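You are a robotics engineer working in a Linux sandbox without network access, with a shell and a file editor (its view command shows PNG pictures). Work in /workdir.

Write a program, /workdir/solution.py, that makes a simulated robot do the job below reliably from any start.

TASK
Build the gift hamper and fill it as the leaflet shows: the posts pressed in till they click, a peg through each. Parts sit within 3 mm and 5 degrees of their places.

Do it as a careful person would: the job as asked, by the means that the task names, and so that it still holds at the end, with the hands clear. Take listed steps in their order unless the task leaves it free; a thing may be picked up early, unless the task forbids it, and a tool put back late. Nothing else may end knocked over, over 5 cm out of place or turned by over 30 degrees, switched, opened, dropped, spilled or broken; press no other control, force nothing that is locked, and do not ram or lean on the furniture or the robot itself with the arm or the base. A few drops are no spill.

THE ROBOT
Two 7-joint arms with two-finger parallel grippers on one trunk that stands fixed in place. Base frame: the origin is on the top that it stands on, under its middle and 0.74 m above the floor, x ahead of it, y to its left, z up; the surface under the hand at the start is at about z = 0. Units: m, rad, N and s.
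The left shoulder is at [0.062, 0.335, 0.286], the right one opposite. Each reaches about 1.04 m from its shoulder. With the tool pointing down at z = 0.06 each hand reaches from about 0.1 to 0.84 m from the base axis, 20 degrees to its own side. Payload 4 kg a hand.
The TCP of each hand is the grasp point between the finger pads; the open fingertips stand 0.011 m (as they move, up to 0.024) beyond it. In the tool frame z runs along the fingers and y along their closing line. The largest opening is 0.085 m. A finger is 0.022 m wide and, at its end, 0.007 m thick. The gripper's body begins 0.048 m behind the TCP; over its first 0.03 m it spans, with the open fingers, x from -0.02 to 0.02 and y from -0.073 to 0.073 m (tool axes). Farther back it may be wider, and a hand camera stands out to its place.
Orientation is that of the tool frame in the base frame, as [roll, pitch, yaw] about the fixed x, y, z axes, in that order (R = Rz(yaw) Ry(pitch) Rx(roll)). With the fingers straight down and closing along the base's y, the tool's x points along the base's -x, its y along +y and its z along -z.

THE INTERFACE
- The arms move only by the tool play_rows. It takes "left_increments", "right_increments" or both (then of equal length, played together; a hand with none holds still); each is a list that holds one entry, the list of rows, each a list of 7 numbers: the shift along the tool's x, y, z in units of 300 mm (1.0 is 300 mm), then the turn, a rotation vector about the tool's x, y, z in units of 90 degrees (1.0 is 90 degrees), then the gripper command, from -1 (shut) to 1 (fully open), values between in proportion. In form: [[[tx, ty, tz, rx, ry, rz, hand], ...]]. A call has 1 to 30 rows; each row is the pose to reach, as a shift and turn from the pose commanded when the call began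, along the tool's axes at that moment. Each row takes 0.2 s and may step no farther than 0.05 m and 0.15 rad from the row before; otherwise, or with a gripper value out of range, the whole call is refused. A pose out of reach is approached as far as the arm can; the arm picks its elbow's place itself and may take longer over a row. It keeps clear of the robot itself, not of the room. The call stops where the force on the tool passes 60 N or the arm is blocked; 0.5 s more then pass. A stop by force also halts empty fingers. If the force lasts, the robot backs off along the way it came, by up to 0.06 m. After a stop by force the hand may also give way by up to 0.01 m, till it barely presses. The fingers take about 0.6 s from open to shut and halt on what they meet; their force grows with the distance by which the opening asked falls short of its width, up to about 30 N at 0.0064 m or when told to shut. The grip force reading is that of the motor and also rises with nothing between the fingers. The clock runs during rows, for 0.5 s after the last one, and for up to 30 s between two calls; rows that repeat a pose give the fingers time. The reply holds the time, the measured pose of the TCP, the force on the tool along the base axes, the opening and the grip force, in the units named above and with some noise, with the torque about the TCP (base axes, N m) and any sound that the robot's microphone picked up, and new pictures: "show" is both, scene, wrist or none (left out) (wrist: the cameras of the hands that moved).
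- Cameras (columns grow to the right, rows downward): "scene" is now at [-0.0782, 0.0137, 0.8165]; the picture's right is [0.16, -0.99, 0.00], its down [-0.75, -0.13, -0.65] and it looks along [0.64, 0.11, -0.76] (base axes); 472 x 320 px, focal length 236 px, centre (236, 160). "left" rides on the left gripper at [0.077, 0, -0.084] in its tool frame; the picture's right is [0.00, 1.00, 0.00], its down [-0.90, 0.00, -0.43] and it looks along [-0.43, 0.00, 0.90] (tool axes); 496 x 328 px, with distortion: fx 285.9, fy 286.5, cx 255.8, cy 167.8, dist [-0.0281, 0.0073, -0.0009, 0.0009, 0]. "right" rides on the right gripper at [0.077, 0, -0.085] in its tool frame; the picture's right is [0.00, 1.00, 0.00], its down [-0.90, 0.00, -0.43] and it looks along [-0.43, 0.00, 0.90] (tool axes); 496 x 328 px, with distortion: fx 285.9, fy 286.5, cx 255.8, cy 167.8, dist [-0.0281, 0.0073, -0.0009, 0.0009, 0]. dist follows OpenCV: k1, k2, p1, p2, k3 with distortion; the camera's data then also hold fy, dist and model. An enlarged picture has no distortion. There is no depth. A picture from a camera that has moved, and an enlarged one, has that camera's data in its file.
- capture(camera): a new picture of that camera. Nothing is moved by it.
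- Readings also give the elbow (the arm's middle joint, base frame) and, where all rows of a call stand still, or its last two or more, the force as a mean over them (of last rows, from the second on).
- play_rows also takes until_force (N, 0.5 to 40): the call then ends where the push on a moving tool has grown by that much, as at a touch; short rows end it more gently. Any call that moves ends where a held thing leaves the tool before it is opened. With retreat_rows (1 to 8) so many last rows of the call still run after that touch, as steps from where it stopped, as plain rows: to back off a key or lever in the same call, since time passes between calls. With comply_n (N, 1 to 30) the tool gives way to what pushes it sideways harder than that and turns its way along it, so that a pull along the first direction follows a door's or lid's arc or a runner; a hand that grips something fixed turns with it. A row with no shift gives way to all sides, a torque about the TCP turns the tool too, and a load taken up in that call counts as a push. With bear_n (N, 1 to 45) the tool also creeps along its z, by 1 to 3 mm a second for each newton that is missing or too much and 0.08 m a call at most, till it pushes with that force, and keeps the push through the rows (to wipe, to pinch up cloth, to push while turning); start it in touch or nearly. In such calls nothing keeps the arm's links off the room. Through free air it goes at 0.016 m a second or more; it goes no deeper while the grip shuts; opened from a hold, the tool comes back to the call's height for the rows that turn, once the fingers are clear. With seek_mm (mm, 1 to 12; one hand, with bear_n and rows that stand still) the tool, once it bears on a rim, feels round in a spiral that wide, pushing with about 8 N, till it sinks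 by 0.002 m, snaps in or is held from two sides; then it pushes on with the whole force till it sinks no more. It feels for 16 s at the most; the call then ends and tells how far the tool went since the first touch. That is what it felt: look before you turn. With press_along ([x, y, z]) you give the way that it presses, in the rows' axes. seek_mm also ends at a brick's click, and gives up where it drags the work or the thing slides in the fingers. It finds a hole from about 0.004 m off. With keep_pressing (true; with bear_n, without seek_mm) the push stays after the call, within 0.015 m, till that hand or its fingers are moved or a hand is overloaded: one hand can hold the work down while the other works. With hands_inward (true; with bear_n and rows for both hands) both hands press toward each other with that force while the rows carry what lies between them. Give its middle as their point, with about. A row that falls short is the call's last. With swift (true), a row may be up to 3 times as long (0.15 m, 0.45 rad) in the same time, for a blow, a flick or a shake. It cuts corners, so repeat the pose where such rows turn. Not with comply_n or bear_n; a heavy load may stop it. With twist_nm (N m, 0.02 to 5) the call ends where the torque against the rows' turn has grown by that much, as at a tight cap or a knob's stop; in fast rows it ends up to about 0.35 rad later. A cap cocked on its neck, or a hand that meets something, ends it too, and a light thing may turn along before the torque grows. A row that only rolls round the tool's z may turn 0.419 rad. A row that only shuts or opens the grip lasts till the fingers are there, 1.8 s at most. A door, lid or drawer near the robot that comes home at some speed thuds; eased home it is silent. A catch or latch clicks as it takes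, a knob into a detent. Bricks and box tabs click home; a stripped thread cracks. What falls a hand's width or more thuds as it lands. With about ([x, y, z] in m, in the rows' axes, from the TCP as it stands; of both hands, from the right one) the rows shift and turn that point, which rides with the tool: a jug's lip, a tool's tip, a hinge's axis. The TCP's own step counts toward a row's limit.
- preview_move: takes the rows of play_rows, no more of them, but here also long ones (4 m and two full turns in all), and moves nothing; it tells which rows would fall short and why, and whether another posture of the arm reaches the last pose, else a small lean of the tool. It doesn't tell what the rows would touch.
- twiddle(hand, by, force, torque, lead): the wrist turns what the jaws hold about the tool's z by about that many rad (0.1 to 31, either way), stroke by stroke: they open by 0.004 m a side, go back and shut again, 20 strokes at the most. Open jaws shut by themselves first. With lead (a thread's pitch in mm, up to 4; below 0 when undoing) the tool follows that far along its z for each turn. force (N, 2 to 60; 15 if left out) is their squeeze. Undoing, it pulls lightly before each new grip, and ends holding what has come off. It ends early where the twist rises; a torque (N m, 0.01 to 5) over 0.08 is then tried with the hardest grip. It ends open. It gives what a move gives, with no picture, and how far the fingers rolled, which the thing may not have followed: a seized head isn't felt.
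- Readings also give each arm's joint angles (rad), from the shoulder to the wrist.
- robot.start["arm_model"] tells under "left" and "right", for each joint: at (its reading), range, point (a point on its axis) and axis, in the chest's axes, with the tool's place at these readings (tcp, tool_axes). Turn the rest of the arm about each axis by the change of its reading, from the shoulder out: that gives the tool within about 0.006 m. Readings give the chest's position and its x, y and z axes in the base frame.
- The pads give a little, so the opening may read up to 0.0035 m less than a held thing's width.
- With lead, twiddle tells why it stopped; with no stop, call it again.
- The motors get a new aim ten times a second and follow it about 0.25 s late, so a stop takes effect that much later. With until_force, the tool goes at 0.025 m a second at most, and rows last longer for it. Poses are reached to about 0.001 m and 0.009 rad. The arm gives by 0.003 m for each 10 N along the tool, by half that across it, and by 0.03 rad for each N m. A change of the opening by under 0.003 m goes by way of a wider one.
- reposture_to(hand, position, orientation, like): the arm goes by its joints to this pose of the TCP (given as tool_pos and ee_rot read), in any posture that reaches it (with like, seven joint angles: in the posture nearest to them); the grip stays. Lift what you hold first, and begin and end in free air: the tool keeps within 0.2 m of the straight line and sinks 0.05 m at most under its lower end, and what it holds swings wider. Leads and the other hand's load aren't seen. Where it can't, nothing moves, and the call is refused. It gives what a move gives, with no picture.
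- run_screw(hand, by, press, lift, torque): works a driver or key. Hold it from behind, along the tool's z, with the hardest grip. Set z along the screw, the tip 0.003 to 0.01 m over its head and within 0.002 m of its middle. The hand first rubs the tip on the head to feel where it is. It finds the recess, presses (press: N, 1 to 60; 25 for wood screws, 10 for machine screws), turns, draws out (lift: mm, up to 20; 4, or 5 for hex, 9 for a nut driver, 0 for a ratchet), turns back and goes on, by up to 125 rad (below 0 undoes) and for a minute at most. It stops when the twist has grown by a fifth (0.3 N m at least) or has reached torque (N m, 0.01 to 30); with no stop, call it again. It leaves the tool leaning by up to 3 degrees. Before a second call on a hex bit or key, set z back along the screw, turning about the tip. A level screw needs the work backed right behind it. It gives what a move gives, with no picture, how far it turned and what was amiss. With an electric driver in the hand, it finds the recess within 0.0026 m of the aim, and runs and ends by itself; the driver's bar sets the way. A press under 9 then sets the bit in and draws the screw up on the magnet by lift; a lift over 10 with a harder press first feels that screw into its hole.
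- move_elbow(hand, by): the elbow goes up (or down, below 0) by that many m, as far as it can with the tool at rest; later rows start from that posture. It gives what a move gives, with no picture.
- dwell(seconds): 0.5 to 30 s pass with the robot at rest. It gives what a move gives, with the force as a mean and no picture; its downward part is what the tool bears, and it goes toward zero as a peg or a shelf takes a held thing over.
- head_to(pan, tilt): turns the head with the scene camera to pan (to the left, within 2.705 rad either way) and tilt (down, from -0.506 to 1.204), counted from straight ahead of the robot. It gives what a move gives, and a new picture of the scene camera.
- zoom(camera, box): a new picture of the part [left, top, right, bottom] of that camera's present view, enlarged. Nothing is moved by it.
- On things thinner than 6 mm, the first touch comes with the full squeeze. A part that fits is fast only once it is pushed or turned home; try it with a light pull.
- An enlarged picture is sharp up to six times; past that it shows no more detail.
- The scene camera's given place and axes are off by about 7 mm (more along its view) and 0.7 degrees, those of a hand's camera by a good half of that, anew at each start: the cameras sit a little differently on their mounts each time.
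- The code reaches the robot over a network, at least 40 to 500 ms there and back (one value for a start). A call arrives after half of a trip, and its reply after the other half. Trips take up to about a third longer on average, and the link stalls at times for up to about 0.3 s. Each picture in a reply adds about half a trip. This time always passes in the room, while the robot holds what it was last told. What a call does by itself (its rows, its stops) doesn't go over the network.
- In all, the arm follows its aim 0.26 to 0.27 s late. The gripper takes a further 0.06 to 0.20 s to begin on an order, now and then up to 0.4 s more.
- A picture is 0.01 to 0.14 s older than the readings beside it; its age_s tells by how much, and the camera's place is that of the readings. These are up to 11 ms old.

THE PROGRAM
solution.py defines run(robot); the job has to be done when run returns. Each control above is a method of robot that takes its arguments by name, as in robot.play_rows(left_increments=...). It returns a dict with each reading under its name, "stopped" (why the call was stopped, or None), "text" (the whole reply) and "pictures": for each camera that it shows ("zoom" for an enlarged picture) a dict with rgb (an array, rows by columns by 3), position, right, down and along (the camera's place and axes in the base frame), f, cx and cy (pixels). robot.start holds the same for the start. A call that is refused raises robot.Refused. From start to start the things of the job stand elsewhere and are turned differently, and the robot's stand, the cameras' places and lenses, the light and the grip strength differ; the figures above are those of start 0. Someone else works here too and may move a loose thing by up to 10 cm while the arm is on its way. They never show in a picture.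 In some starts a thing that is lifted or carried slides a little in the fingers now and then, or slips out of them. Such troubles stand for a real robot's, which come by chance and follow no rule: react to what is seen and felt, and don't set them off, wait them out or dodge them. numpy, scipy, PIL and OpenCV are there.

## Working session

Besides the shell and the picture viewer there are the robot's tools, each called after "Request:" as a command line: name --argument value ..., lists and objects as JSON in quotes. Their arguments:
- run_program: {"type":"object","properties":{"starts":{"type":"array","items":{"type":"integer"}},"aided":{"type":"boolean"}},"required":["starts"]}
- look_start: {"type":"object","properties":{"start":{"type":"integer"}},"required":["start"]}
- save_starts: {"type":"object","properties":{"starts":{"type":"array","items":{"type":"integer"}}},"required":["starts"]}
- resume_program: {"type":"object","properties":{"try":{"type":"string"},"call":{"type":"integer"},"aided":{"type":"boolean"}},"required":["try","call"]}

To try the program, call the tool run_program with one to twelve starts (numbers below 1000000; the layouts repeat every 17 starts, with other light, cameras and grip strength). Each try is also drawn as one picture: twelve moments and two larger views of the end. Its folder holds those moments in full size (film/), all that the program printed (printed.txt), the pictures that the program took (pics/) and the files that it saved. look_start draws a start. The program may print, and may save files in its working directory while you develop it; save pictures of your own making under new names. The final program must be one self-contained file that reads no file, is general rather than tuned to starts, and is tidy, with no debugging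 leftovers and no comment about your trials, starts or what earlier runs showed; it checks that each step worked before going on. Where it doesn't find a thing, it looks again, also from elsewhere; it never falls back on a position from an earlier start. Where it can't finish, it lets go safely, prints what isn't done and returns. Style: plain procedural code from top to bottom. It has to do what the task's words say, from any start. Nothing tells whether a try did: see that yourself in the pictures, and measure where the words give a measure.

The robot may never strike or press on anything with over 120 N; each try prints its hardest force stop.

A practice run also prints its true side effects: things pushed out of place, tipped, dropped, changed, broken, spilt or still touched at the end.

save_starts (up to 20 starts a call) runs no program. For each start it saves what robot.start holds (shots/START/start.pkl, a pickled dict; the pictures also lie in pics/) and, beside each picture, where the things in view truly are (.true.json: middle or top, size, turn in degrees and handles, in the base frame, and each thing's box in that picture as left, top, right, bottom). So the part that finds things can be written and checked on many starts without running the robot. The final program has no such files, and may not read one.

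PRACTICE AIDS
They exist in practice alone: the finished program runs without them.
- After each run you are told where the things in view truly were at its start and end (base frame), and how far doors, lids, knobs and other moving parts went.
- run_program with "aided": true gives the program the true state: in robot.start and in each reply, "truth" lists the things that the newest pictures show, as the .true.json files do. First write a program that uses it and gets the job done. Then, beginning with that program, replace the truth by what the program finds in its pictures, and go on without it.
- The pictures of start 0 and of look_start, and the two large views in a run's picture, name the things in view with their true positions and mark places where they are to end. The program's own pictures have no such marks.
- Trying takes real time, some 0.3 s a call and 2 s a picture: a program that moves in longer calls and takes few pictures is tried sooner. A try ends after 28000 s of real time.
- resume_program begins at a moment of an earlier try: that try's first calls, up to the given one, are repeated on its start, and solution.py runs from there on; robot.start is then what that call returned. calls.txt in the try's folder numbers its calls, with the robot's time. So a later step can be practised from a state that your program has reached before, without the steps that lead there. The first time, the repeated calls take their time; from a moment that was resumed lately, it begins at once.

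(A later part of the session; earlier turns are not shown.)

```bash
cd /workdir; cat src/70_sight*; cat src/60_clear*
```

```text
# ---------------------------------------------------------------- keeping track of the parts

LARGE = ("plinth", "deep tray", "shallow tray", "lid", "rack", "rail", "post", "red bar", "green bar", "blue bar")
SMALL = ("dark jar", "pale jar", "peg")
OUTSIDE = ("plinth", "deep tray", "shallow tray", "lid", "post", "rail")  # what shows of the hamper
LOOKOUTS = ([("right", pointing_down((0.58, y, 0.34), 0, 0.38)) for y in (0.0, -0.28)]
            + [("left", pointing_down((0.58, y, 0.34), 0, 0.38)) for y in (0.52, 0.26)],
            [("right", pointing_down((0.6, y, 0.25), 0, 0.25)) for y in (-0.38, -0.14)]
            + [("left", pointing_down((0.6, y, 0.25), 0, 0.25)) for y in (0.6, 0.38, 0.12)])
VANTAGES = (  # the hand's lean and spin
    (0.45, 0), (0.15, 1.3), (0.15, -1.3), (0.85, 0), (0.1, 0), (0.5, -1.1), (0.5, 1.1), (0.85, 0.9), (0.85, -0.9),
    (1.1, 0), (-0.15, 0), (-0.15, -1.3), (-0.15, 1.3), (-0.4, 0), (-0.4, 0.9), (-0.4, -0.9))


def look_from(robot, hand, place, *things):
    travel(robot, hand, place)
    set_opening(robot, hand, FULL_OPENING)
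    return look(robot, hand, *things)


def first_survey(robot):
    """Looks the table over, finds the parts, and finds how the cameras sit on the hands."""
    find_stands(as_view("scene", robot.start["pictures"]["scene"]))
    views = []
    for hand, place in LOOKOUTS[0][2], LOOKOUTS[0][0]:
        repose(robot, hand, place)
    for hand, place in LOOKOUTS[0]:
        follow(robot, hand, line(tool(hand), place) + [place])
        views.append(look(robot, hand))
    for view in views[::2]:
        read_mat(view)
        seat_camera(view)
    detect(views, LARGE)
    STATE["working"] = "left"
    close = [look_from(robot, hand, place) for _, plinth in scenery(kind="plinth")
             for hand in HANDS for place in vantages(hand, plinth[:3, 3], 0.27)[:4]]
    found = [part for part in STATE["parts"] if part["pose"] is not None and part["kind"] in LARGE]
    for part, place in zip(found, fit_mounts([(part["kind"], part["pose"]) for part in found], views + close)):
        part["pose"] = place
    detect(views, SMALL)
    detect_dividers(views)
    map_bare_table(views)


def map_bare_table(views):
    """Notes where the table shows only its mat or things that are known."""
    layers = [np.maximum(share(view, "mat"), 1 - unexplained({**view, "blockers": []}, scenery())) for view in views]
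    plans, frames = zip(*(plan_view(view, layer, 0, BENCH.mean(0), 0, 0.65) for view, layer in zip(views, layers)))
    STATE["bare"] = np.max(plans, 0) > 0.4, frames[0]


def survey(robot, lookouts):
    """Looks the table over again: forgets what is no longer there, and seeks what is missing."""
    views = [look_from(robot, hand, place) for hand, place in lookouts]
    for part in STATE["parts"]:
        if part["pose"] is not None and not part["built"] and part["kind"] != "stand":
            kind, place, others = part["kind"], part["pose"], scenery(part)
            if not lies_flat(kind, place):
                lose(part, place)
            elif any(visible(kind, place, view, others) > 0.5 for view in views):
                place, merit = judge(kind, place, views, others)
                part["pose"] = place if merit > 0.15 else None
    if built():
        find_hamper(views)
    detect(views, LARGE)
    detect(views, SMALL)
    detect_dividers(views)
    for part in STATE["parts"] if built() else ():
        if part["pose"] is None:
            hunt(robot, part, views)
    map_bare_table(views)


def vantages(hand, point, distance):
    """The poses from which the hand sees the point from above and from round about, with its wrist at ease."""
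    way = point - STATE[hand]["points"][1]
    found = []
    for lean, spin in VANTAGES:
        turn = pointing_down((0, 0, 0), np.arctan2(way[1], way[0]), lean) @ flat(0, 0, 0, spin)
        camera = turn @ STATE[hand]["mount"]
        place = moved(turn, point - distance * camera[:3, 2] - camera[:3, 3])
        angles = reachable(hand, place)
        if (angles is not None and abs(angles[4]) < 0.7 and angles[5] > 0.33
                and clearance(place, tool_boxes(FULL_OPENING), scenery()) > 0.025):
            found.append(place)
    return found


def look_round(robot, point, distance, count, *things):
    """Pictures of the point from several sides; those that show the hamper are made to agree on it."""
    options = [(hand, vantages(hand, point, distance + more)[:count])
               for more in (0, 0.05) for hand in (STATE["working"], other_hand(STATE["working"]))]
    hand, places = max(options, key=lambda option: len(option[1]))
    views = [look_from(robot, hand, place, *things) for place in places]
    if len(views) < 2:
        raise Setback("no arm can look there")
    for number, view in enumerate(view for view in views if visible("hamper", hamper(), view, scenery(*built())) > 0.6):
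        place, support = fit_hamper([view], 0.002)
        if support > 0.5 and number:
            view["tool"] = hamper() @ inverse(place) @ view["tool"]
        elif support > 0.5:
            put_hamper(place)
    return views


def hunt(robot, part, views):
    """Seeks a part that may lie anyhow: where the survey's pictures hint at it, and where it was lost."""
    kind, least = part["kind"], 0.1
    hints = [] if part["lost at"] is None else [part["lost at"]]
    guess, merit = locate(kind, views, BENCH, scenery(), hints)
    spots = [middle_of(kind, guess)] * bool(merit > 0.04)
    for lost_at in [middle_of(kind, hint) * (1, 1, 0.5) for hint in hints]:
        spots += [lost_at] * all(norm((spot - lost_at)[:2]) > 0.06 for spot in spots)
    for spot in spots:
        close = look_round(robot, spot, 0.27, 4)
        for hint in hints:
            place, support = fit(kind, hint, close, (0.002, 0.002, 0.002, 0.02, 0.02, 0.02), scenery(part))
            if support > 0.72 and colour_match(kind, place, close[0], scenery(part)) > 0.5:
                part["pose"] = settle(kind, place, close)
                return
        place, merit = locate(kind, close, spot[:2] + [[-0.12], [0.12]], scenery(part), hints + [guess])
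        place, support = fit(kind, place, close, (0.001, 0.001, 0.001, 0.015, 0.015, 0.015), scenery(part))
        if merit > least and support > 0.4:
            part["pose"], least = settle(kind, place, close), merit
        if least > 0.25:
            break


def seen_well(kind, place, support, view, others):
    return support > 0.55 or support > 0.35 and colour_match(kind, place, view, others) > 0.3


def sight(robot, hand, part, spread):
    """Measures a loose part anew; it counts as missing if it is not there."""
    kind, place, others = part["kind"], part["pose"], scenery(part)
    view = look(robot, hand, (kind, place))
    free = 0 if lies_flat(kind, place) else np.array((0, 0, 0.001, 0.015, 0.015, 0))
    place, support = fit(kind, place, [view], np.add(level(spread, 10 * spread), free), others)
    plain = lies_flat(kind, part["pose"]) and SHAPES[kind]["colour"] in ("bamboo", "rosewood")
    if not seen_well(kind, place, support, view, others) or plain and support < 0.6:
        if part["doubted"] or support > 0.35 or not lies_flat(kind, part["pose"]):
            lose(part, part["pose"])
        part.update(pose=None, doubted=True)
        raise Setback(f"the {kind} is not where it was")
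    part["pose"] = place


def fit_simply(kind, place, view, spreads, others, frame=None):
    """The fit with the narrowest of the spreads, unless a wider one explains the picture clearly better."""
    best = None, -1, False
    for spread in spreads:
        found, support = fit(kind, place, [view], spread, others, frame)
        if support > best[1] + 0.07:
            best = found, support, spread is not spreads[0]
    return best


def sight_load(robot, hand):
    """Measures how the part lies in the fingers; returns the picture, with the part masked."""
    view, kind = look(robot, hand), STATE[hand]["held"]["kind"]
    bare = {**view, "blockers": view["blockers"][:1]}
    downward = np.arctan2(*-view["tool"][2, [0, 2]])
    pads = view["tool"] @ pose((0, 0, tip_length(reading(hand, "opening")) - 0.007), (0, downward, 0))
    swing_of = 0.5 if "divider" in kind else 15  # a divider is seen on edge, which hides its swing
    spreads = [(0.0007, 0.0004, 0.0005, 0.004, 0.005, 0.004)] + [
        (0.0014, 0.0004, slide, 0.008, swing_of * slide, 0.006) for slide in (0.002, 0.006)]
    place, support, slid = fit_simply(kind, view["tool"] @ STATE[hand]["settled"], bare, spreads, scenery(), pads)
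    if not seen_well(kind, place, support, bare, []):
        raise Setback(f"the {kind} does not lie in the fingers as it should")
    STATE[hand]["in hand"] = inverse(view["tool"]) @ place
    if slid:
        STATE[hand]["settled"] = STATE[hand]["in hand"]
    view["blockers"] = blockers(hand, view["tool"])
    view["clear"] = cv2.erode(unexplained(view, []), np.ones((7, 7)))
    return view


def built(*kinds):
    return [part for part in STATE["parts"] if part["built"] and (part["kind"] in kinds or not kinds)]


def hamper():
    return built("plinth")[0]["pose"]


def put_hamper(place):
    for part in built():
        part["pose"] = place @ part["play"] @ part["seat"]


def seat_of(job):
    """Where the step's part belongs, as the part that it goes into lies."""
    return hamper() @ built(job["mate"])[0]["play"] @ job["seat"]


def best_place(job, seat):
    """The middle between a part's seat in its tray and its place over the plinth, which the trays' play sets apart."""
    return between(seat, hamper() @ job["seat"], 0.5)


def add_to_hamper(part, job, views):
    """Notes the part as built in, and measures how the trays and the lid lie within their play."""
    part.update(built=True, seat=job["seat"], play=built(job["mate"])[0]["play"])
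    stack = built("plinth", "deep tray", "shallow tray", "lid")
    places = [fit(piece["kind"], piece["pose"], views, level(0.0007, 0.005), scenery(piece))[0] for piece in stack]
    for piece, place in zip(stack, places):
        play = inverse(places[0]) @ place @ inverse(piece["seat"])
        piece["play"] = flat(*play[:2, 3], 0, yaw_of(play))
    put_hamper(places[0])
    draw_hamper()


def draw_hamper():
    """Joins the shapes of the built parts that show from outside into one."""
    pieces = [(piece["kind"], piece["play"] @ piece["seat"]) for piece in built(*OUTSIDE)]
    model = {key: np.concatenate([apply(at, SHAPES[kind][key]) for kind, at in pieces])
             for key in ("points", "skin", "corners")}
    model.update({key: np.concatenate([SHAPES[kind][key] @ at[:3, :3].T for kind, at in pieces])
                  for key in ("tangents", "outward")})
    SHAPES["hamper"] = {**model, "pieces": pieces}


def level_hamper():
    return flat(*hamper()[:2, 3], 0, yaw_of(hamper()))


def find_hamper(views):
    """Seeks the hamper round its last place, if it is no longer there."""
    view = max(views, key=lambda view: visible("hamper", hamper(), view) - apart(view["tool"], hamper())[0])
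    others = scenery(*built(*OUTSIDE))
    place, support = fit("hamper", level_hamper(), [view], level(0.004, 0.03), others)
    if support < 0.6:
        shifts = np.linspace(-0.1, 0.1, 9)
        starts = [moved(level_hamper(), (x, y, 0)) @ flat(0, 0, 0, yaw)
                  for x in shifts for y in shifts for yaw in (-0.25, 0, 0.25)]
        fits = [fit("hamper", start, [view], level(0.01, 0.09))
                for start in starts if visible("hamper", start, view) > 0.6]
        place, support = max(fits + [(place, support)], key=lambda result: result[1])
    if support > 0.45:
        put_hamper(place)


def fit_hamper(views, spread):
    spreads = spread, spread, 0.0005, 0.002, 0.002, 6 * spread
    return fit("hamper", level_hamper(), views, spreads, scenery(*built(*OUTSIDE)))


def sight_hamper(views, spread, least=0.55):
    """Measures the hamper anew as a whole."""
    place, support = fit_hamper(views, spread)
    if support < least:
        raise Setback("the hamper is not where it was")
    put_hamper(place)


def overview(robot, hand, target):
    """A picture of the whole hamper; if the arm allows, from over this pose of the hand, or little turned from it."""
    turns = [hamper() @ flat(0, 0, 0, turn) @ inverse(hamper()) for turn in (0, 0.5, -0.5, 1, -1, 1.57, -1.57, 3.14)]
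    places = (lifted(hand, turn @ target @ pose((0.025, 0, 0)), max(target[2, 3] + 0.1, 0.2)) for turn in turns)
    for place in itertools.chain(places, vantages(hand, apply(hamper(), 0.06 * UP), 0.3)):
        if (visible("hamper", hamper(), {**STATE[hand]["whole view"], "tool": place}) > 0.92
                and reachable(hand, place) is not None
                and clearance(place, tool_boxes(FULL_OPENING), scenery()) > 0.01):
            return look_from(robot, hand, place, ("hamper", hamper()), ("hamper", raised(hamper(), 0.06)))
    return look_round(robot, hamper()[:3, 3], 0.3, 2)[0]


def sight_seat(views, job):
    """Where the step's part has to go, by the very parts that it goes into."""
    mates = built(job["mate"])
    if job["kind"] == "peg":
        mates = [min(mates, key=lambda mate: apart(mate["seat"], job["seat"])[0])]
    spread = (0.0007, 0.0007, 0.0004, 0.001, 0.001, 0.005)
    places = [fit(mate["kind"], mate["pose"], views, spread, scenery(mate))[0] for mate in mates]
    if job["kind"] == "rail":
        first, second = (apply(place, POST_TOP) for place in places)
        way = (second - first) * np.sign((second - first) @ hamper()[:3, 0])
        return flat(*(first + second)[:2] / 2, seat_of(job)[2, 3], np.arctan2(way[1], way[0]))
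    return places[0] @ inverse(mates[0]["seat"]) @ job["seat"]


def offsets_of(part, job):
    """How far the part's corners are from their places, along the hamper's axes.
    A part that looks alike when turned is turned to suit."""
    seat, bounds = seat_of(job), SHAPES[part["kind"]]["corners"]
    turned = [part["pose"] @ turn for turn in turns_of(part["kind"])]
    part["pose"] = min(turned, key=lambda place: apart(place, seat)[1])
    return (apply(part["pose"], bounds) - apply(seat, bounds)) @ hamper()[:3, :3]


def miss_of(part, job):
    """How far the part's middle is from its place, or its corners stand above theirs.
    A tray or the lid is only down when it is in its place, so its height counts for more.
    What has room in its tray is also measured from the plinth."""
    offsets = offsets_of(part, job)
    from_plinth = has_room(job) * norm((part["pose"] - hamper() @ job["seat"])[:2, 3])
    return max(norm(offsets.mean(0)[:2]) * (0.55 if nests(job) else 1), from_plinth, offsets[:, 2].max())


def fit_seated(kind, seat, views, others):
    """The part's pose and support: in its seat, unless some pose near that explains the pictures clearly better."""
    place, support = fit(kind, seat, views, (0.0015, 0.0015, 0.0003, 0.002, 0.002, 0.015), others)
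    for first, wide in itertools.product(range(len(views)), (0.002, 0.005)):
        spread = (wide, wide, 0.004, 0.035, 0.035, 10 * wide)
        amiss, backing = fit(kind, raised(seat, 0.002), views[first:] + views[:first], spread, others)
        if backing > support + 0.1:
            place, support = amiss, backing
    return place, support


def sight_seated(robot, part, job):
    """Measures, from several sides, a part that was let go in its seat; returns the pictures."""
    kind = part["kind"]
    views = look_round(robot, middle_of(kind, seat_of(job)), 0.24, 3, ("hamper", hamper()), (kind, part["pose"]))
    sight_hamper(views, 0.001, 0.4)
    place, support = fit_seated(kind, seat_of(job), views, scenery(part))
    if not seen_well(kind, place, support, views[0], scenery(part)):
        lose(part, part["pose"])
        raise Setback(f"the {kind} is not seen in its place")
    part["pose"] = place
    return views


# ---------------------------------------------------------------- keeping clear

def scenery(*without, kind=None):
    """The kinds and poses of the things whose place is known, but for these and for what is in a hand."""
    without += tuple(STATE[hand]["held"] for hand in HANDS)
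    return [(part["kind"], part["pose"]) for part in STATE["parts"] if part["pose"] is not None
            and kind in (None, part["kind"]) and not any(part is other for other in without)]


def tool_boxes(opening):
    body = [block(46, 150, -78, -48), block(180, 130, -160, -75, 24), block(104, 104, -360, -160)]
    return np.r_[finger_boxes(opening), np.array(body) * MM]


def gap(place, boxes, other_place, other_boxes):
    """Two sets of boxes are at least this far apart; it is below zero where they overlap."""
    relative = inverse(other_place) @ place
    own = relative[:3, :3].T
    axes = np.r_[np.eye(3), own, np.cross(np.eye(3)[:, None], own[None]).reshape(9, 3)]
    lengths = norm(axes, 1)
    axes = (axes[lengths > 0.05] / lengths[lengths > 0.05, None]).T
    distances = np.abs((apply(relative, boxes.mean(1)) @ axes)[:, None] - other_boxes.mean(1) @ axes)
    extents = (np.ptp(boxes, axis=1) @ np.abs(own @ axes))[:, None] + np.ptp(other_boxes, axis=1) @ np.abs(axes)
    return (distances - extents / 2).max(2).min()


def lowest(place, boxes):
    return (apply(place, boxes.mean(1))[:, 2] - np.ptp(boxes, axis=1) @ np.abs(place[2, :3]) / 2).min()


def clearance(place, boxes, obstacles):
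    """The least gap between these boxes and the obstacles, up to 0.05 m."""
    middles, sizes, least = apply(place, boxes.mean(1)), norm(np.ptp(boxes, axis=1), 1) / 2, 0.05
    for kind, other in obstacles:
        near = norm(middles - other[:3, 3], 1) < sizes + norm(SHAPES[kind]["corners"], 1).max() + least
        if near.any():
            least = min(least, gap(place, boxes[near], other, SHAPES[kind]["boxes"]))
    return least


def reachable(hand, target):
    """The joint angles for this pose, if there are any with which the arm's links pass the stands."""
    angles = posture(hand, target)
    if angles is None:
        return None
    shoulder, elbow, wrist = forward(hand, angles)[1][[1, 3, 5]]
    points = np.r_[np.linspace(shoulder, elbow, 22), np.linspace(elbow, wrist, 12)]
    boxes = SHAPES["stand"]["boxes"]
    for _, stand in scenery(kind="stand"):
        local = apply(inverse(stand), points)[:, None]
        if norm(np.maximum(0, np.maximum(boxes[:, 0] - local, local - boxes[:, 1])), 2).min() < 0.05:
            return None
    return angles


def bodies(hand, place):
    """The hand and its load, with the tool at this pose."""
    part = STATE[hand]["held"]
    load = [(place @ STATE[hand]["in hand"], SHAPES[part["kind"]]["boxes"])] if part else []
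    return [(place, tool_boxes(reading(hand, "opening")))] + load


def room(hand, target):
    """The least gap of the hand and its load to anything, and their height over the table."""
    own, others = bodies(hand, target), bodies(other_hand(hand), tool(other_hand(hand)))
    gaps = [clearance(*body, scenery()) for body in own] + [gap(*body, *other) for body in own for other in others]
    return min(gaps), min(lowest(*body) for body in own)


def lifted(hand, place, height):
    """The pose raised to at least this height, and drawn toward the shoulder as far as the reach needs."""
    if height > place[2, 3]:
        place = raised(place, height - place[2, 3])
    for _ in range(20):
        if reachable(hand, place) is not None or stretch(hand, place) < 0.6:
            break
        place = moved(place, 0.006 * unit((STATE[hand]["points"][1] - apply(place, (0, 0, -WRIST))) * (1, 1, 0)))
    return place


def swing(hand, start, end):
    """The rows of a move in which each joint turns evenly, or None."""
    first, last = posture(hand, start), posture(hand, end)
    if first is None or last is None:
        return None
    trial = [forward(hand, angles)[0] for angles in np.linspace(first, last, 9)]
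    steps = np.array([apart(a, b) for a, b in zip(trial, trial[1:])]) / (0.035, 0.11)
    return [forward(hand, angles)[0] for angles in np.linspace(first, last, int(8 * steps.max()) + 2)[1:-1]] + [end]


def route(hand, target):
    """Rows that take the tool to the target over all that is in the way, or None."""
    up, down = [tool(hand)], [target]
    for height in np.arange(min(up[0][2, 3], target[2, 3]), 0.46, 0.025):
        for leg in (up, down):
            top = lifted(hand, leg[0], height)
            leg += line(leg[-1], top) if apart(leg[-1], top)[0] > MM else []
        across = swing(hand, up[-1], down[-1])
        if across is not None and all(np.all(np.array(room(hand, row)) > (0.018, 0.068)) for row in up[-1:] + across):
            return up[1:] + across + down[-2::-1] if all(room(hand, row)[0] > 0 for row in down) else None
    return None


def go(robot, hand, target):
    rows = route(hand, target)
    if rows is None:
        raise Setback("no free way was found")
    rows.append(target)
    for stage in np.array_split(rows, len(rows) // 18 + 1):
        follow(robot, hand, list(stage))
        raise_elbow(robot, hand)


def travel(robot, hand, target):
    """Takes the tool to a pose in free air, with the other arm out of the way unless it holds something."""
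    other = other_hand(hand)
    if STATE["working"] == other and not STATE[other]["held"]:
        go(robot, other, PARKED[other])
    STATE["working"] = hand
    if reading(hand, "joint angles")[5] < 0 and not STATE[hand]["held"]:  # the wrist has flipped over
        go(robot, hand, PARKED[hand])
        repose(robot, hand, PARKED[hand])
    go(robot, hand, target)
    if differ(tool(hand), target, 0.012, 0.06):
        raise Setback("the arm did not get there")


PARKED = {"left": pointing_down((0.5, 0.6, 0.34), 0, 0.2), "right": pointing_down((0.5, -0.45, 0.34), 0, 0.2)}
```

```bash
cd /workdir; ls runs/029_start418 runs/029_start418/film; ls runs/029_start418/pics | wc -l; cat runs/029_start418/printed.txt; wc -l runs/029_start418/calls.txt; head -5 runs/029_start418/calls.txt; cat runs/029_start419/printed.txt; ls dev; cat dev/off.py
```

```text
runs/029_start418:
calls.txt
film
film.png
pics
printed.txt
solution.py

runs/029_start418/film:
00_0s.png
01_69s.png
02_113s.png
03_160s.png
04_228s.png
05_319s.png
06_495s.png
07_682s.png
08_908s.png
09_1062s.png
10_1242s.png
11_1397s.png
374
Setback with the dark jar: the dark jar is not where it was.
Setback with the plain divider: the plain divider slipped out of the fingers.
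Setback with the plain divider: the fingers did not close on the plain divider.
Setback with the plain divider: the fingers did not close on the plain divider.
Setback with the plain divider: the fingers did not close on the plain divider.
Setback with the plain divider: the fingers did not close on the plain divider.
Setback with the plain divider: the fingers did not close on the plain divider.
Setback with the plain divider: the fingers did not close on the plain divider.
Setback with the plain divider: no way was found to bring the plain divider to its place.
Not done: plain divider, red bar, green bar, blue bar, lid, post, post, rail, peg, peg.
717 runs/029_start418/calls.txt
1 8.4 s reposture_to
2 18.1 s reposture_to
3 19.1 s play_rows
4 19.3 s zoom
5 22.2 s play_rows
Setback with the deep tray: the deep tray slipped out of the fingers.
Setback with the long divider: the long divider is not seen in its place.
Setback with the long divider: the long divider is not seen in its place.
Setback with the long divider: the long divider is not seen in its place.
Setback with the long divider: the long divider is not seen in its place.
Setback with the short divider: the short divider did not go in.
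Setback with the rail: the rail slipped out of the fingers.
solution.py:953: RuntimeWarning: invalid value encountered in cast
  places = np.clip(np.float32(view["f"]) * slopes + np.float32(view["middle"] + 0.5), 0, None).astype(np.int32)
Traceback (most recent call last):
  File "solution.py", line 2356, in run
    while to_do and persist(robot, to_do[0]):
                    ~~~~~~~^^^^^^^^^^^^^^^^^
  File "solution.py", line 2331, in persist
    recover(robot, attempt - 1)
    ~~~~~~~^^^^^^^^^^^^^^^^^^^^
  File "solution.py", line 2304, in recover
    survey(robot, LOOKOUTS[attempt % 2])
    ~~~~~~^^^^^^^^^^^^^^^^^^^^^^^^^^^^^^
  File "solution.py", line 1601, in survey
    hunt(robot, part, views)
    ~~~~^^^^^^^^^^^^^^^^^^^^
  File "solution.py", line 1652, in hunt
    place, merit = locate(kind, close, spot[:2] + [[-0.12], [0.12]], scenery(part), hints + [guess])
                   ~~~~~~^^^^^^^^^^^^^^^^^^^^^^^^^^^^^^^^^^^^^^^^^^^^^^^^^^^^^^^^^^^^^^^^^^^^^^^^^^^
  File "solution.py", line 1027, in locate
    found.append(best_of(edge_merits(kind, clues, turns, shifts, 40, 5) + 0.25 * colours, 24, turns, shifts))
                         ~~~~~~~~~~~^^^^^^^^^^^^^^^^^^^^^^^^^^^^^^^^^^^
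  File "solution.py", line 977, in edge_merits
    slopes, rows, columns, shown = seen_at(clue, turns, shifts, points)
                                   ~~~~~~~^^^^^^^^^^^^^^^^^^^^^^^^^^^^^
  File "solution.py", line 956, in seen_at
    return slopes, rows, columns, inside & (seen[..., 2] < clue["depth"][rows, columns] + 0.003)
                                                           ~~~~~~~~~~~~~^^^^^^^^^^^^^^^
IndexError: index -2147483648 is out of bounds for axis 1 with size 496
base.py
brief.sh
check028.py
collect.py
dims.py
e1.py
edit1.py
ends.py
final_028.py
final_029.py
holds.pkl
ins.py
layouts.pkl
lg.sh
loads.py
names.py
off.py
ortho.py
plan.py
plan2.py
plan3.py
prep.pkl
prep.py
resume.pkl
resume.sh
show.py
src_bak_019
src_bak_020
src_bak_022
src_bak_024
src_bak_027
src_bak_028
src_bak_2149
src_bak_ctx5
src_bak_ctx7
state0.pkl
state1.pkl
state11.pkl
state13.pkl
state14.pkl
state2.pkl
state4.pkl
state7.pkl
state8.pkl
state9.pkl
t1.py
t10.py
t11.py
t12.py
t13.py
t14.py
t15.py
t16.py
t17.py
t18.py
t19.py
t2.py
t20.py
t21.py
t22.py
t23.py
t24.py
t25.py
t26.py
t27.py
t28.py
t29.py
t3.py
t30.py
t31.py
t32.py
t33.py
t34.py
t35.py
t4.py
t5.py
t6.py
t7.py
t8.py
t9.py
tail.py
x1.py
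x2.py
x3.py
x4.py
import pickle,glob,sys,time
for f in sorted(glob.glob('/workdir/src/*.py')): exec(compile(open(f).read(),f,'exec'))
np.set_printoptions(suppress=True,linewidth=200)
NAMES={'hamper plinth':'plinth','deep hamper tray':'deep tray','shallow hamper tray':'shallow tray','long notched divider':'long divider','short notched divider':'short divider','plain divider':'plain divider','small dark honey jar':'dark jar','small pale honey jar':'pale jar','red tea bar':'red bar','green tea bar':'green bar','blue tea bar':'blue bar','hamper lid':'lid','bamboo peg':'peg','hamper handle rail':'rail'}
def truepose(t):
    k=NAMES.get(t['name'],t['name'])
    return k,flat(t['centre'][0],t['centre'][1],t['foot_top_z'][0],np.radians(t['yaw']+(90 if 'bar' in k else 0)))
def oldview(h,pic):
    v=as_view(h,pic)
    if 'dist' in pic:
        lens,plain=(np.array([[pic["f"],0,v['middle'][0]],[0,f,v['middle'][1]],[0,0,1]]) for f in (pic["fy"],pic["f"]))
        v['image']=cv2.undistort(v['image'],lens,np.array(pic["dist"]),None,plain)
    v['blockers']=blockers(h,v['tool']);return v
def load(s,run='010'):
    D=pickle.load(open(f'/workdir/runs/{run}_start{s}/log.pkl','rb'))
    read_arms(D['start']);take_reply(D['start']);read_cameras(D['start']);STATE['start']=D['start']
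    for l in D['log']: l['view']=oldview(l['h'],l['pic'])
    return D['log'],[truepose(t) for t in D['truth']]
def overlay(view,parts,k=2,others=(),col=(255,0,255)):
    im=cv2.resize(np.clip(view['image'],0,255).astype(np.uint8)[...,::-1],None,fx=k,fy=k,interpolation=cv2.INTER_CUBIC)
    for i,(kind,p) in enumerate(parts):
        s=edge_samples(kind,p,view,list(others)+[q for j,q in enumerate(parts) if j!=i])
        for u in s['at']: cv2.circle(im,tuple(np.rint(((u+0.5)*k-0.5)*16).astype(int).tolist()),8,col,-1,cv2.LINE_AA,4)
    return im
import zlib,os
def LOG(run):
    "the log of a run, from stream.pkl or the older log.pkl"
    p=f'/workdir/runs/{run}/'
    if not os.path.exists(p+'stream.pkl'): return pickle.load(open(p+'log.pkl','rb'))
    class Lazy(dict):
        def __getitem__(s,k): return pickle.loads(zlib.decompress(dict.__getitem__(s,k if k>=0 else len(s)+k)))
        def all(s): return [s[k] for k in s]
    D={k:Lazy() for k in ("fits","views","snap","calls","hunts","choices")};f=open(p+'stream.pkl','rb')
    while True:
        try: name,key,z=pickle.load(f)
        except Exception: break
        if name=='state': D['state']=pickle.loads(zlib.decompress(z))
        else: D[name][key]=z
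    if 'state' not in D: D['state']=pickle.loads(D['snap'][max(D['snap'])][1])
    return D
```

```bash
cd /workdir; cat src/10_geometry* src/20_arm*
```

```text
"""Builds the gift hamper of the leaflet and fills it.

Every part is found in the wrist cameras' pictures by fitting the edges of its shape, is gripped,
measured again in the hand, set into its place by sight and feel, and checked there.
Poses are 4 x 4 matrices in the base frame, in metres; the parts' drawings are in millimetres.
"""
import itertools

import cv2
import numpy as np
from scipy.optimize import linear_sum_assignment
from scipy.spatial.transform import Rotation

MM = 0.001
HANDS = ("left", "right")
UP = np.array([0.0, 0.0, 1.0])
STATE = {}  # the robot's last reply, the arms' and cameras' models, and what is known of the parts


class Setback(Exception):
    """A step did not work; it may be tried again."""


# ---------------------------------------------------------------- poses

def pose(position=(0, 0, 0), turn=(0, 0, 0)):
    """The pose with this position and rotation vector."""
    matrix = np.eye(4)
    matrix[:3, :3] = cv2.Rodrigues(np.array(turn, float))[0]
    matrix[:3, 3] = position
    return matrix


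def flat(x, y, z=0.0, yaw=0.0):
    return pose((x, y, z), (0, 0, yaw))


def inverse(matrix):
    return np.linalg.inv(matrix)


def apply(matrix, points):
    return np.asarray(points) @ matrix[:3, :3].T + matrix[:3, 3]


def turn_of(matrix):
    return Rotation.from_matrix(matrix[:3, :3]).as_rotvec()


def yaw_of(matrix):
    return np.arctan2(matrix[1, 0], matrix[0, 0])


def moved(matrix, shift):
    """The same pose, shifted along the base's axes."""
    return pose(shift) @ matrix


def raised(matrix, height):
    return moved(matrix, height * UP)


def apart(first, second):
    """The distance and the angle between two poses."""
    return norm(first[:3, 3] - second[:3, 3]), norm(turn_of(inverse(first) @ second))


def differ(first, second, distance, angle):
    return bool(np.any(np.array(apart(first, second)) > (distance, angle)))


def between(start, end, part):
    """The pose this part of the way from the start to the end."""
    return moved(start @ pose(turn=part * turn_of(inverse(start) @ end)), part * (end - start)[:3, 3])


def norm(vector, axis=None):
    return np.linalg.norm(vector, axis=axis)


def unit(vector):
    return vector / norm(vector)


def about(point, turn):
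    """The turn about this point."""
    return pose(point, turn) @ pose(-np.asarray(point))


def pointing_down(position, yaw=0.0, lean=0.0):
    """A tool pose with the camera on the side that yaw points to; lean swings the fingers that way."""
    return flat(*position, yaw) @ pose(turn=(0, -lean, 0)) @ np.diag([1.0, -1.0, -1.0, 1.0])


# ---------------------------------------------------------------- the arms' kinematics

WRIST = 0.3095  # from the wrist's bending joint to the TCP
REACH = 0.728  # from the shoulder to that joint, with the elbow still a little bent


def read_arms(start):
    chest = np.array(start["chest position"])
    for hand in HANDS:
        model = start["arm_model"][hand]
        axes = np.array(model["axis"])
        tcp = pose(chest + model["tcp"], Rotation.from_matrix(np.transpose(model["tool_axes"])).as_rotvec())
        STATE[hand] = {"at": np.array(model["at"]), "range": np.array(model["range"]), "tcp": tcp,
                       "points": chest + model["point"], "axes": axes / norm(axes, 1)[:, None],
                       "asked": 0.0853, "held": None, "mount": np.eye(4)}


def forward(hand, angles):
    """The tool's pose, and each joint's point and axis, at these joint angles."""
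    arm = STATE[hand]
    turn, shift, points, axes = np.eye(3), np.zeros(3), [], []
    for point, axis, change in zip(arm["points"], arm["axes"], angles - arm["at"]):
        points.append(turn @ point + shift)
        axes.append(turn @ axis)
        turn = turn @ cv2.Rodrigues(axis * change)[0]
        shift = points[-1] - turn @ point
    whole = np.eye(4)
    whole[:3, :3], whole[:3, 3] = turn, shift
    return whole @ arm["tcp"], np.array(points), np.array(axes)


def stretch(hand, target):
    """How far the wrist is from the shoulder when the tool is at the target."""
    return norm(apply(target, (0, 0, -WRIST)) - STATE[hand]["points"][1])


def posture(hand, target):
    """Joint angles with the elbow up that put the tool at the target, or None."""
    if not 0.3 < stretch(hand, target) < REACH:
        return None
    arm = STATE[hand]
    wrist = apply(target, (0, 0, -WRIST)) - arm["points"][1]
    angles = np.array([np.arctan2(wrist[1], wrist[0]) * arm["axes"][0][2], 0.7, 0.0, 1.3, 0.0, 1.1, 0.0])
    now, _, axes = forward(hand, angles)
    angles[6] = turn_of(target @ inverse(now)) @ axes[6]
    for _ in range(40):
        now, points, axes = forward(hand, angles)
        error = np.r_[target[:3, 3] - now[:3, 3], 0.3 * turn_of(target @ inverse(now))]
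        if norm(error) < 0.5 * MM:
            angles[6] = (angles[6] + np.pi) % (2 * np.pi) - np.pi
            inside = np.minimum(angles - arm["range"][:, 0], arm["range"][:, 1] - angles)
            return angles if inside.min() > 0.12 and abs(angles[6]) < 2.75 and angles[5] > 0.15 else None
        jacobian = np.vstack([np.cross(axes, now[:3, 3] - points).T, 0.3 * axes.T])
        jacobian[:, 2] = 0
        step = jacobian.T @ np.linalg.solve(jacobian @ jacobian.T + 2e-5 * np.eye(6), error)
        angles = angles + step * min(1.0, 0.4 / np.abs(step).max())
    return None


# ---------------------------------------------------------------- moving

FULL_OPENING = 0.0853


def reading(hand, name):
    return np.array(STATE["reply"][hand + "_" + name])


def take_reply(reply):
    STATE["reply"] = reply
    STATE["clicked"] = STATE.get("clicked") or any(sound in str(reply.get("heard")) for sound in ("snap", "click"))
    for hand in HANDS:
        turn = Rotation.from_euler("xyz", reading(hand, "ee_rot")).as_rotvec()
        STATE[hand]["tool"] = pose(reading(hand, "tool_pos"), turn)
    return reply


def tool(hand):
    return STATE[hand]["tool"]


def other_hand(hand):
    return HANDS[1 - HANDS.index(hand)]


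def load_pose(hand):
    return tool(hand) @ STATE[hand]["in hand"]


def load_corners(hand):
    """The corners of the held part, in the tool's frame."""
    return apply(STATE[hand]["in hand"], SHAPES[STATE[hand]["held"]["kind"]]["corners"])


def holding_at(hand, place):
    """The tool's pose that has the held part at this pose."""
    return place @ inverse(STATE[hand]["in hand"])


def tip_length(opening):
    """How far the fingertips stand beyond the TCP."""
    return np.interp(opening, (0.0, 0.012, 0.0211, 0.032, 0.0425, 0.053, 0.0642, 0.075, 0.0853),
                     (23.9, 24.2, 24.1, 23.3, 22.1, 20.3, 18.0, 14.8, 10.8)) * MM


def play(robot, hand, poses, **options):
    """Plays these tool poses as rows; returns the last reply."""
    back = inverse(tool(hand))
    grip = 2 * STATE[hand]["asked"] / FULL_OPENING - 1
    rows = [[*map(float, (back @ p)[:3, 3] / 0.3), *map(float, turn_of(back @ p) / (np.pi / 2)), float(grip)]
            for p in poses]
    reply = take_reply(robot.play_rows(**{hand + "_increments": [rows]}, **options))
    for holder in HANDS:
        part, slipped = STATE[holder]["held"], holder == hand and "left the tool" in str(reply["stopped"])
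        if part and (slipped or reading(holder, "opening") < 0.0015):
            STATE[holder]["held"] = None
            lose(part, load_pose(holder))
            set_opening(robot, holder, STATE[holder]["width"])
            raise Setback(f"the {part['kind']} slipped out of the fingers")
    return reply


def lose(part, place):
    """Notes that the part may lie anyhow near this pose."""
    part.update({"pose": None, "lost at": place})


def line(start, end, step=0.03):
    """The rows of a straight move."""
    count = int(np.max(np.divide(apart(start, end), (step, 0.13)))) + 1
    return [between(start, end, part) for part in np.arange(1, count + 1) / count]


def follow(robot, hand, rows):
    """Plays any number of rows through free air."""
    for first in range(0, len(rows), 28):
        ahead = rows[first:first + 28]
        reply = play(robot, hand, (line(tool(hand), ahead[0], 0.045) + ahead[1:])[:30])
        if reply["stopped"]:
            raise Setback("a move was stopped: " + reply["stopped"])


def shift_to(robot, hand, target):
    follow(robot, hand, line(tool(hand), target, 0.015) + [target])


def raise_elbow(robot, hand):
    """The arm lets its elbow sink as it goes; the plans count on an elbow that is up."""
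    if abs(reading(hand, "joint angles")[2]) > 0.45:
        take_reply(robot.move_elbow(hand=hand, by=0.1))


def repose(robot, hand, target):
    """Takes the arm to the target by its joints, into the posture with the elbow up."""
    take_reply(robot.reposture_to(hand=hand, position=target[:3, 3].tolist(), like=posture(hand, target).tolist(),
                                  orientation=Rotation.from_matrix(target[:3, :3]).as_euler("xyz").tolist()))


def set_opening(robot, hand, opening):
    if opening != STATE[hand]["asked"]:
        STATE[hand]["asked"] = opening
        play(robot, hand, [tool(hand)])
```

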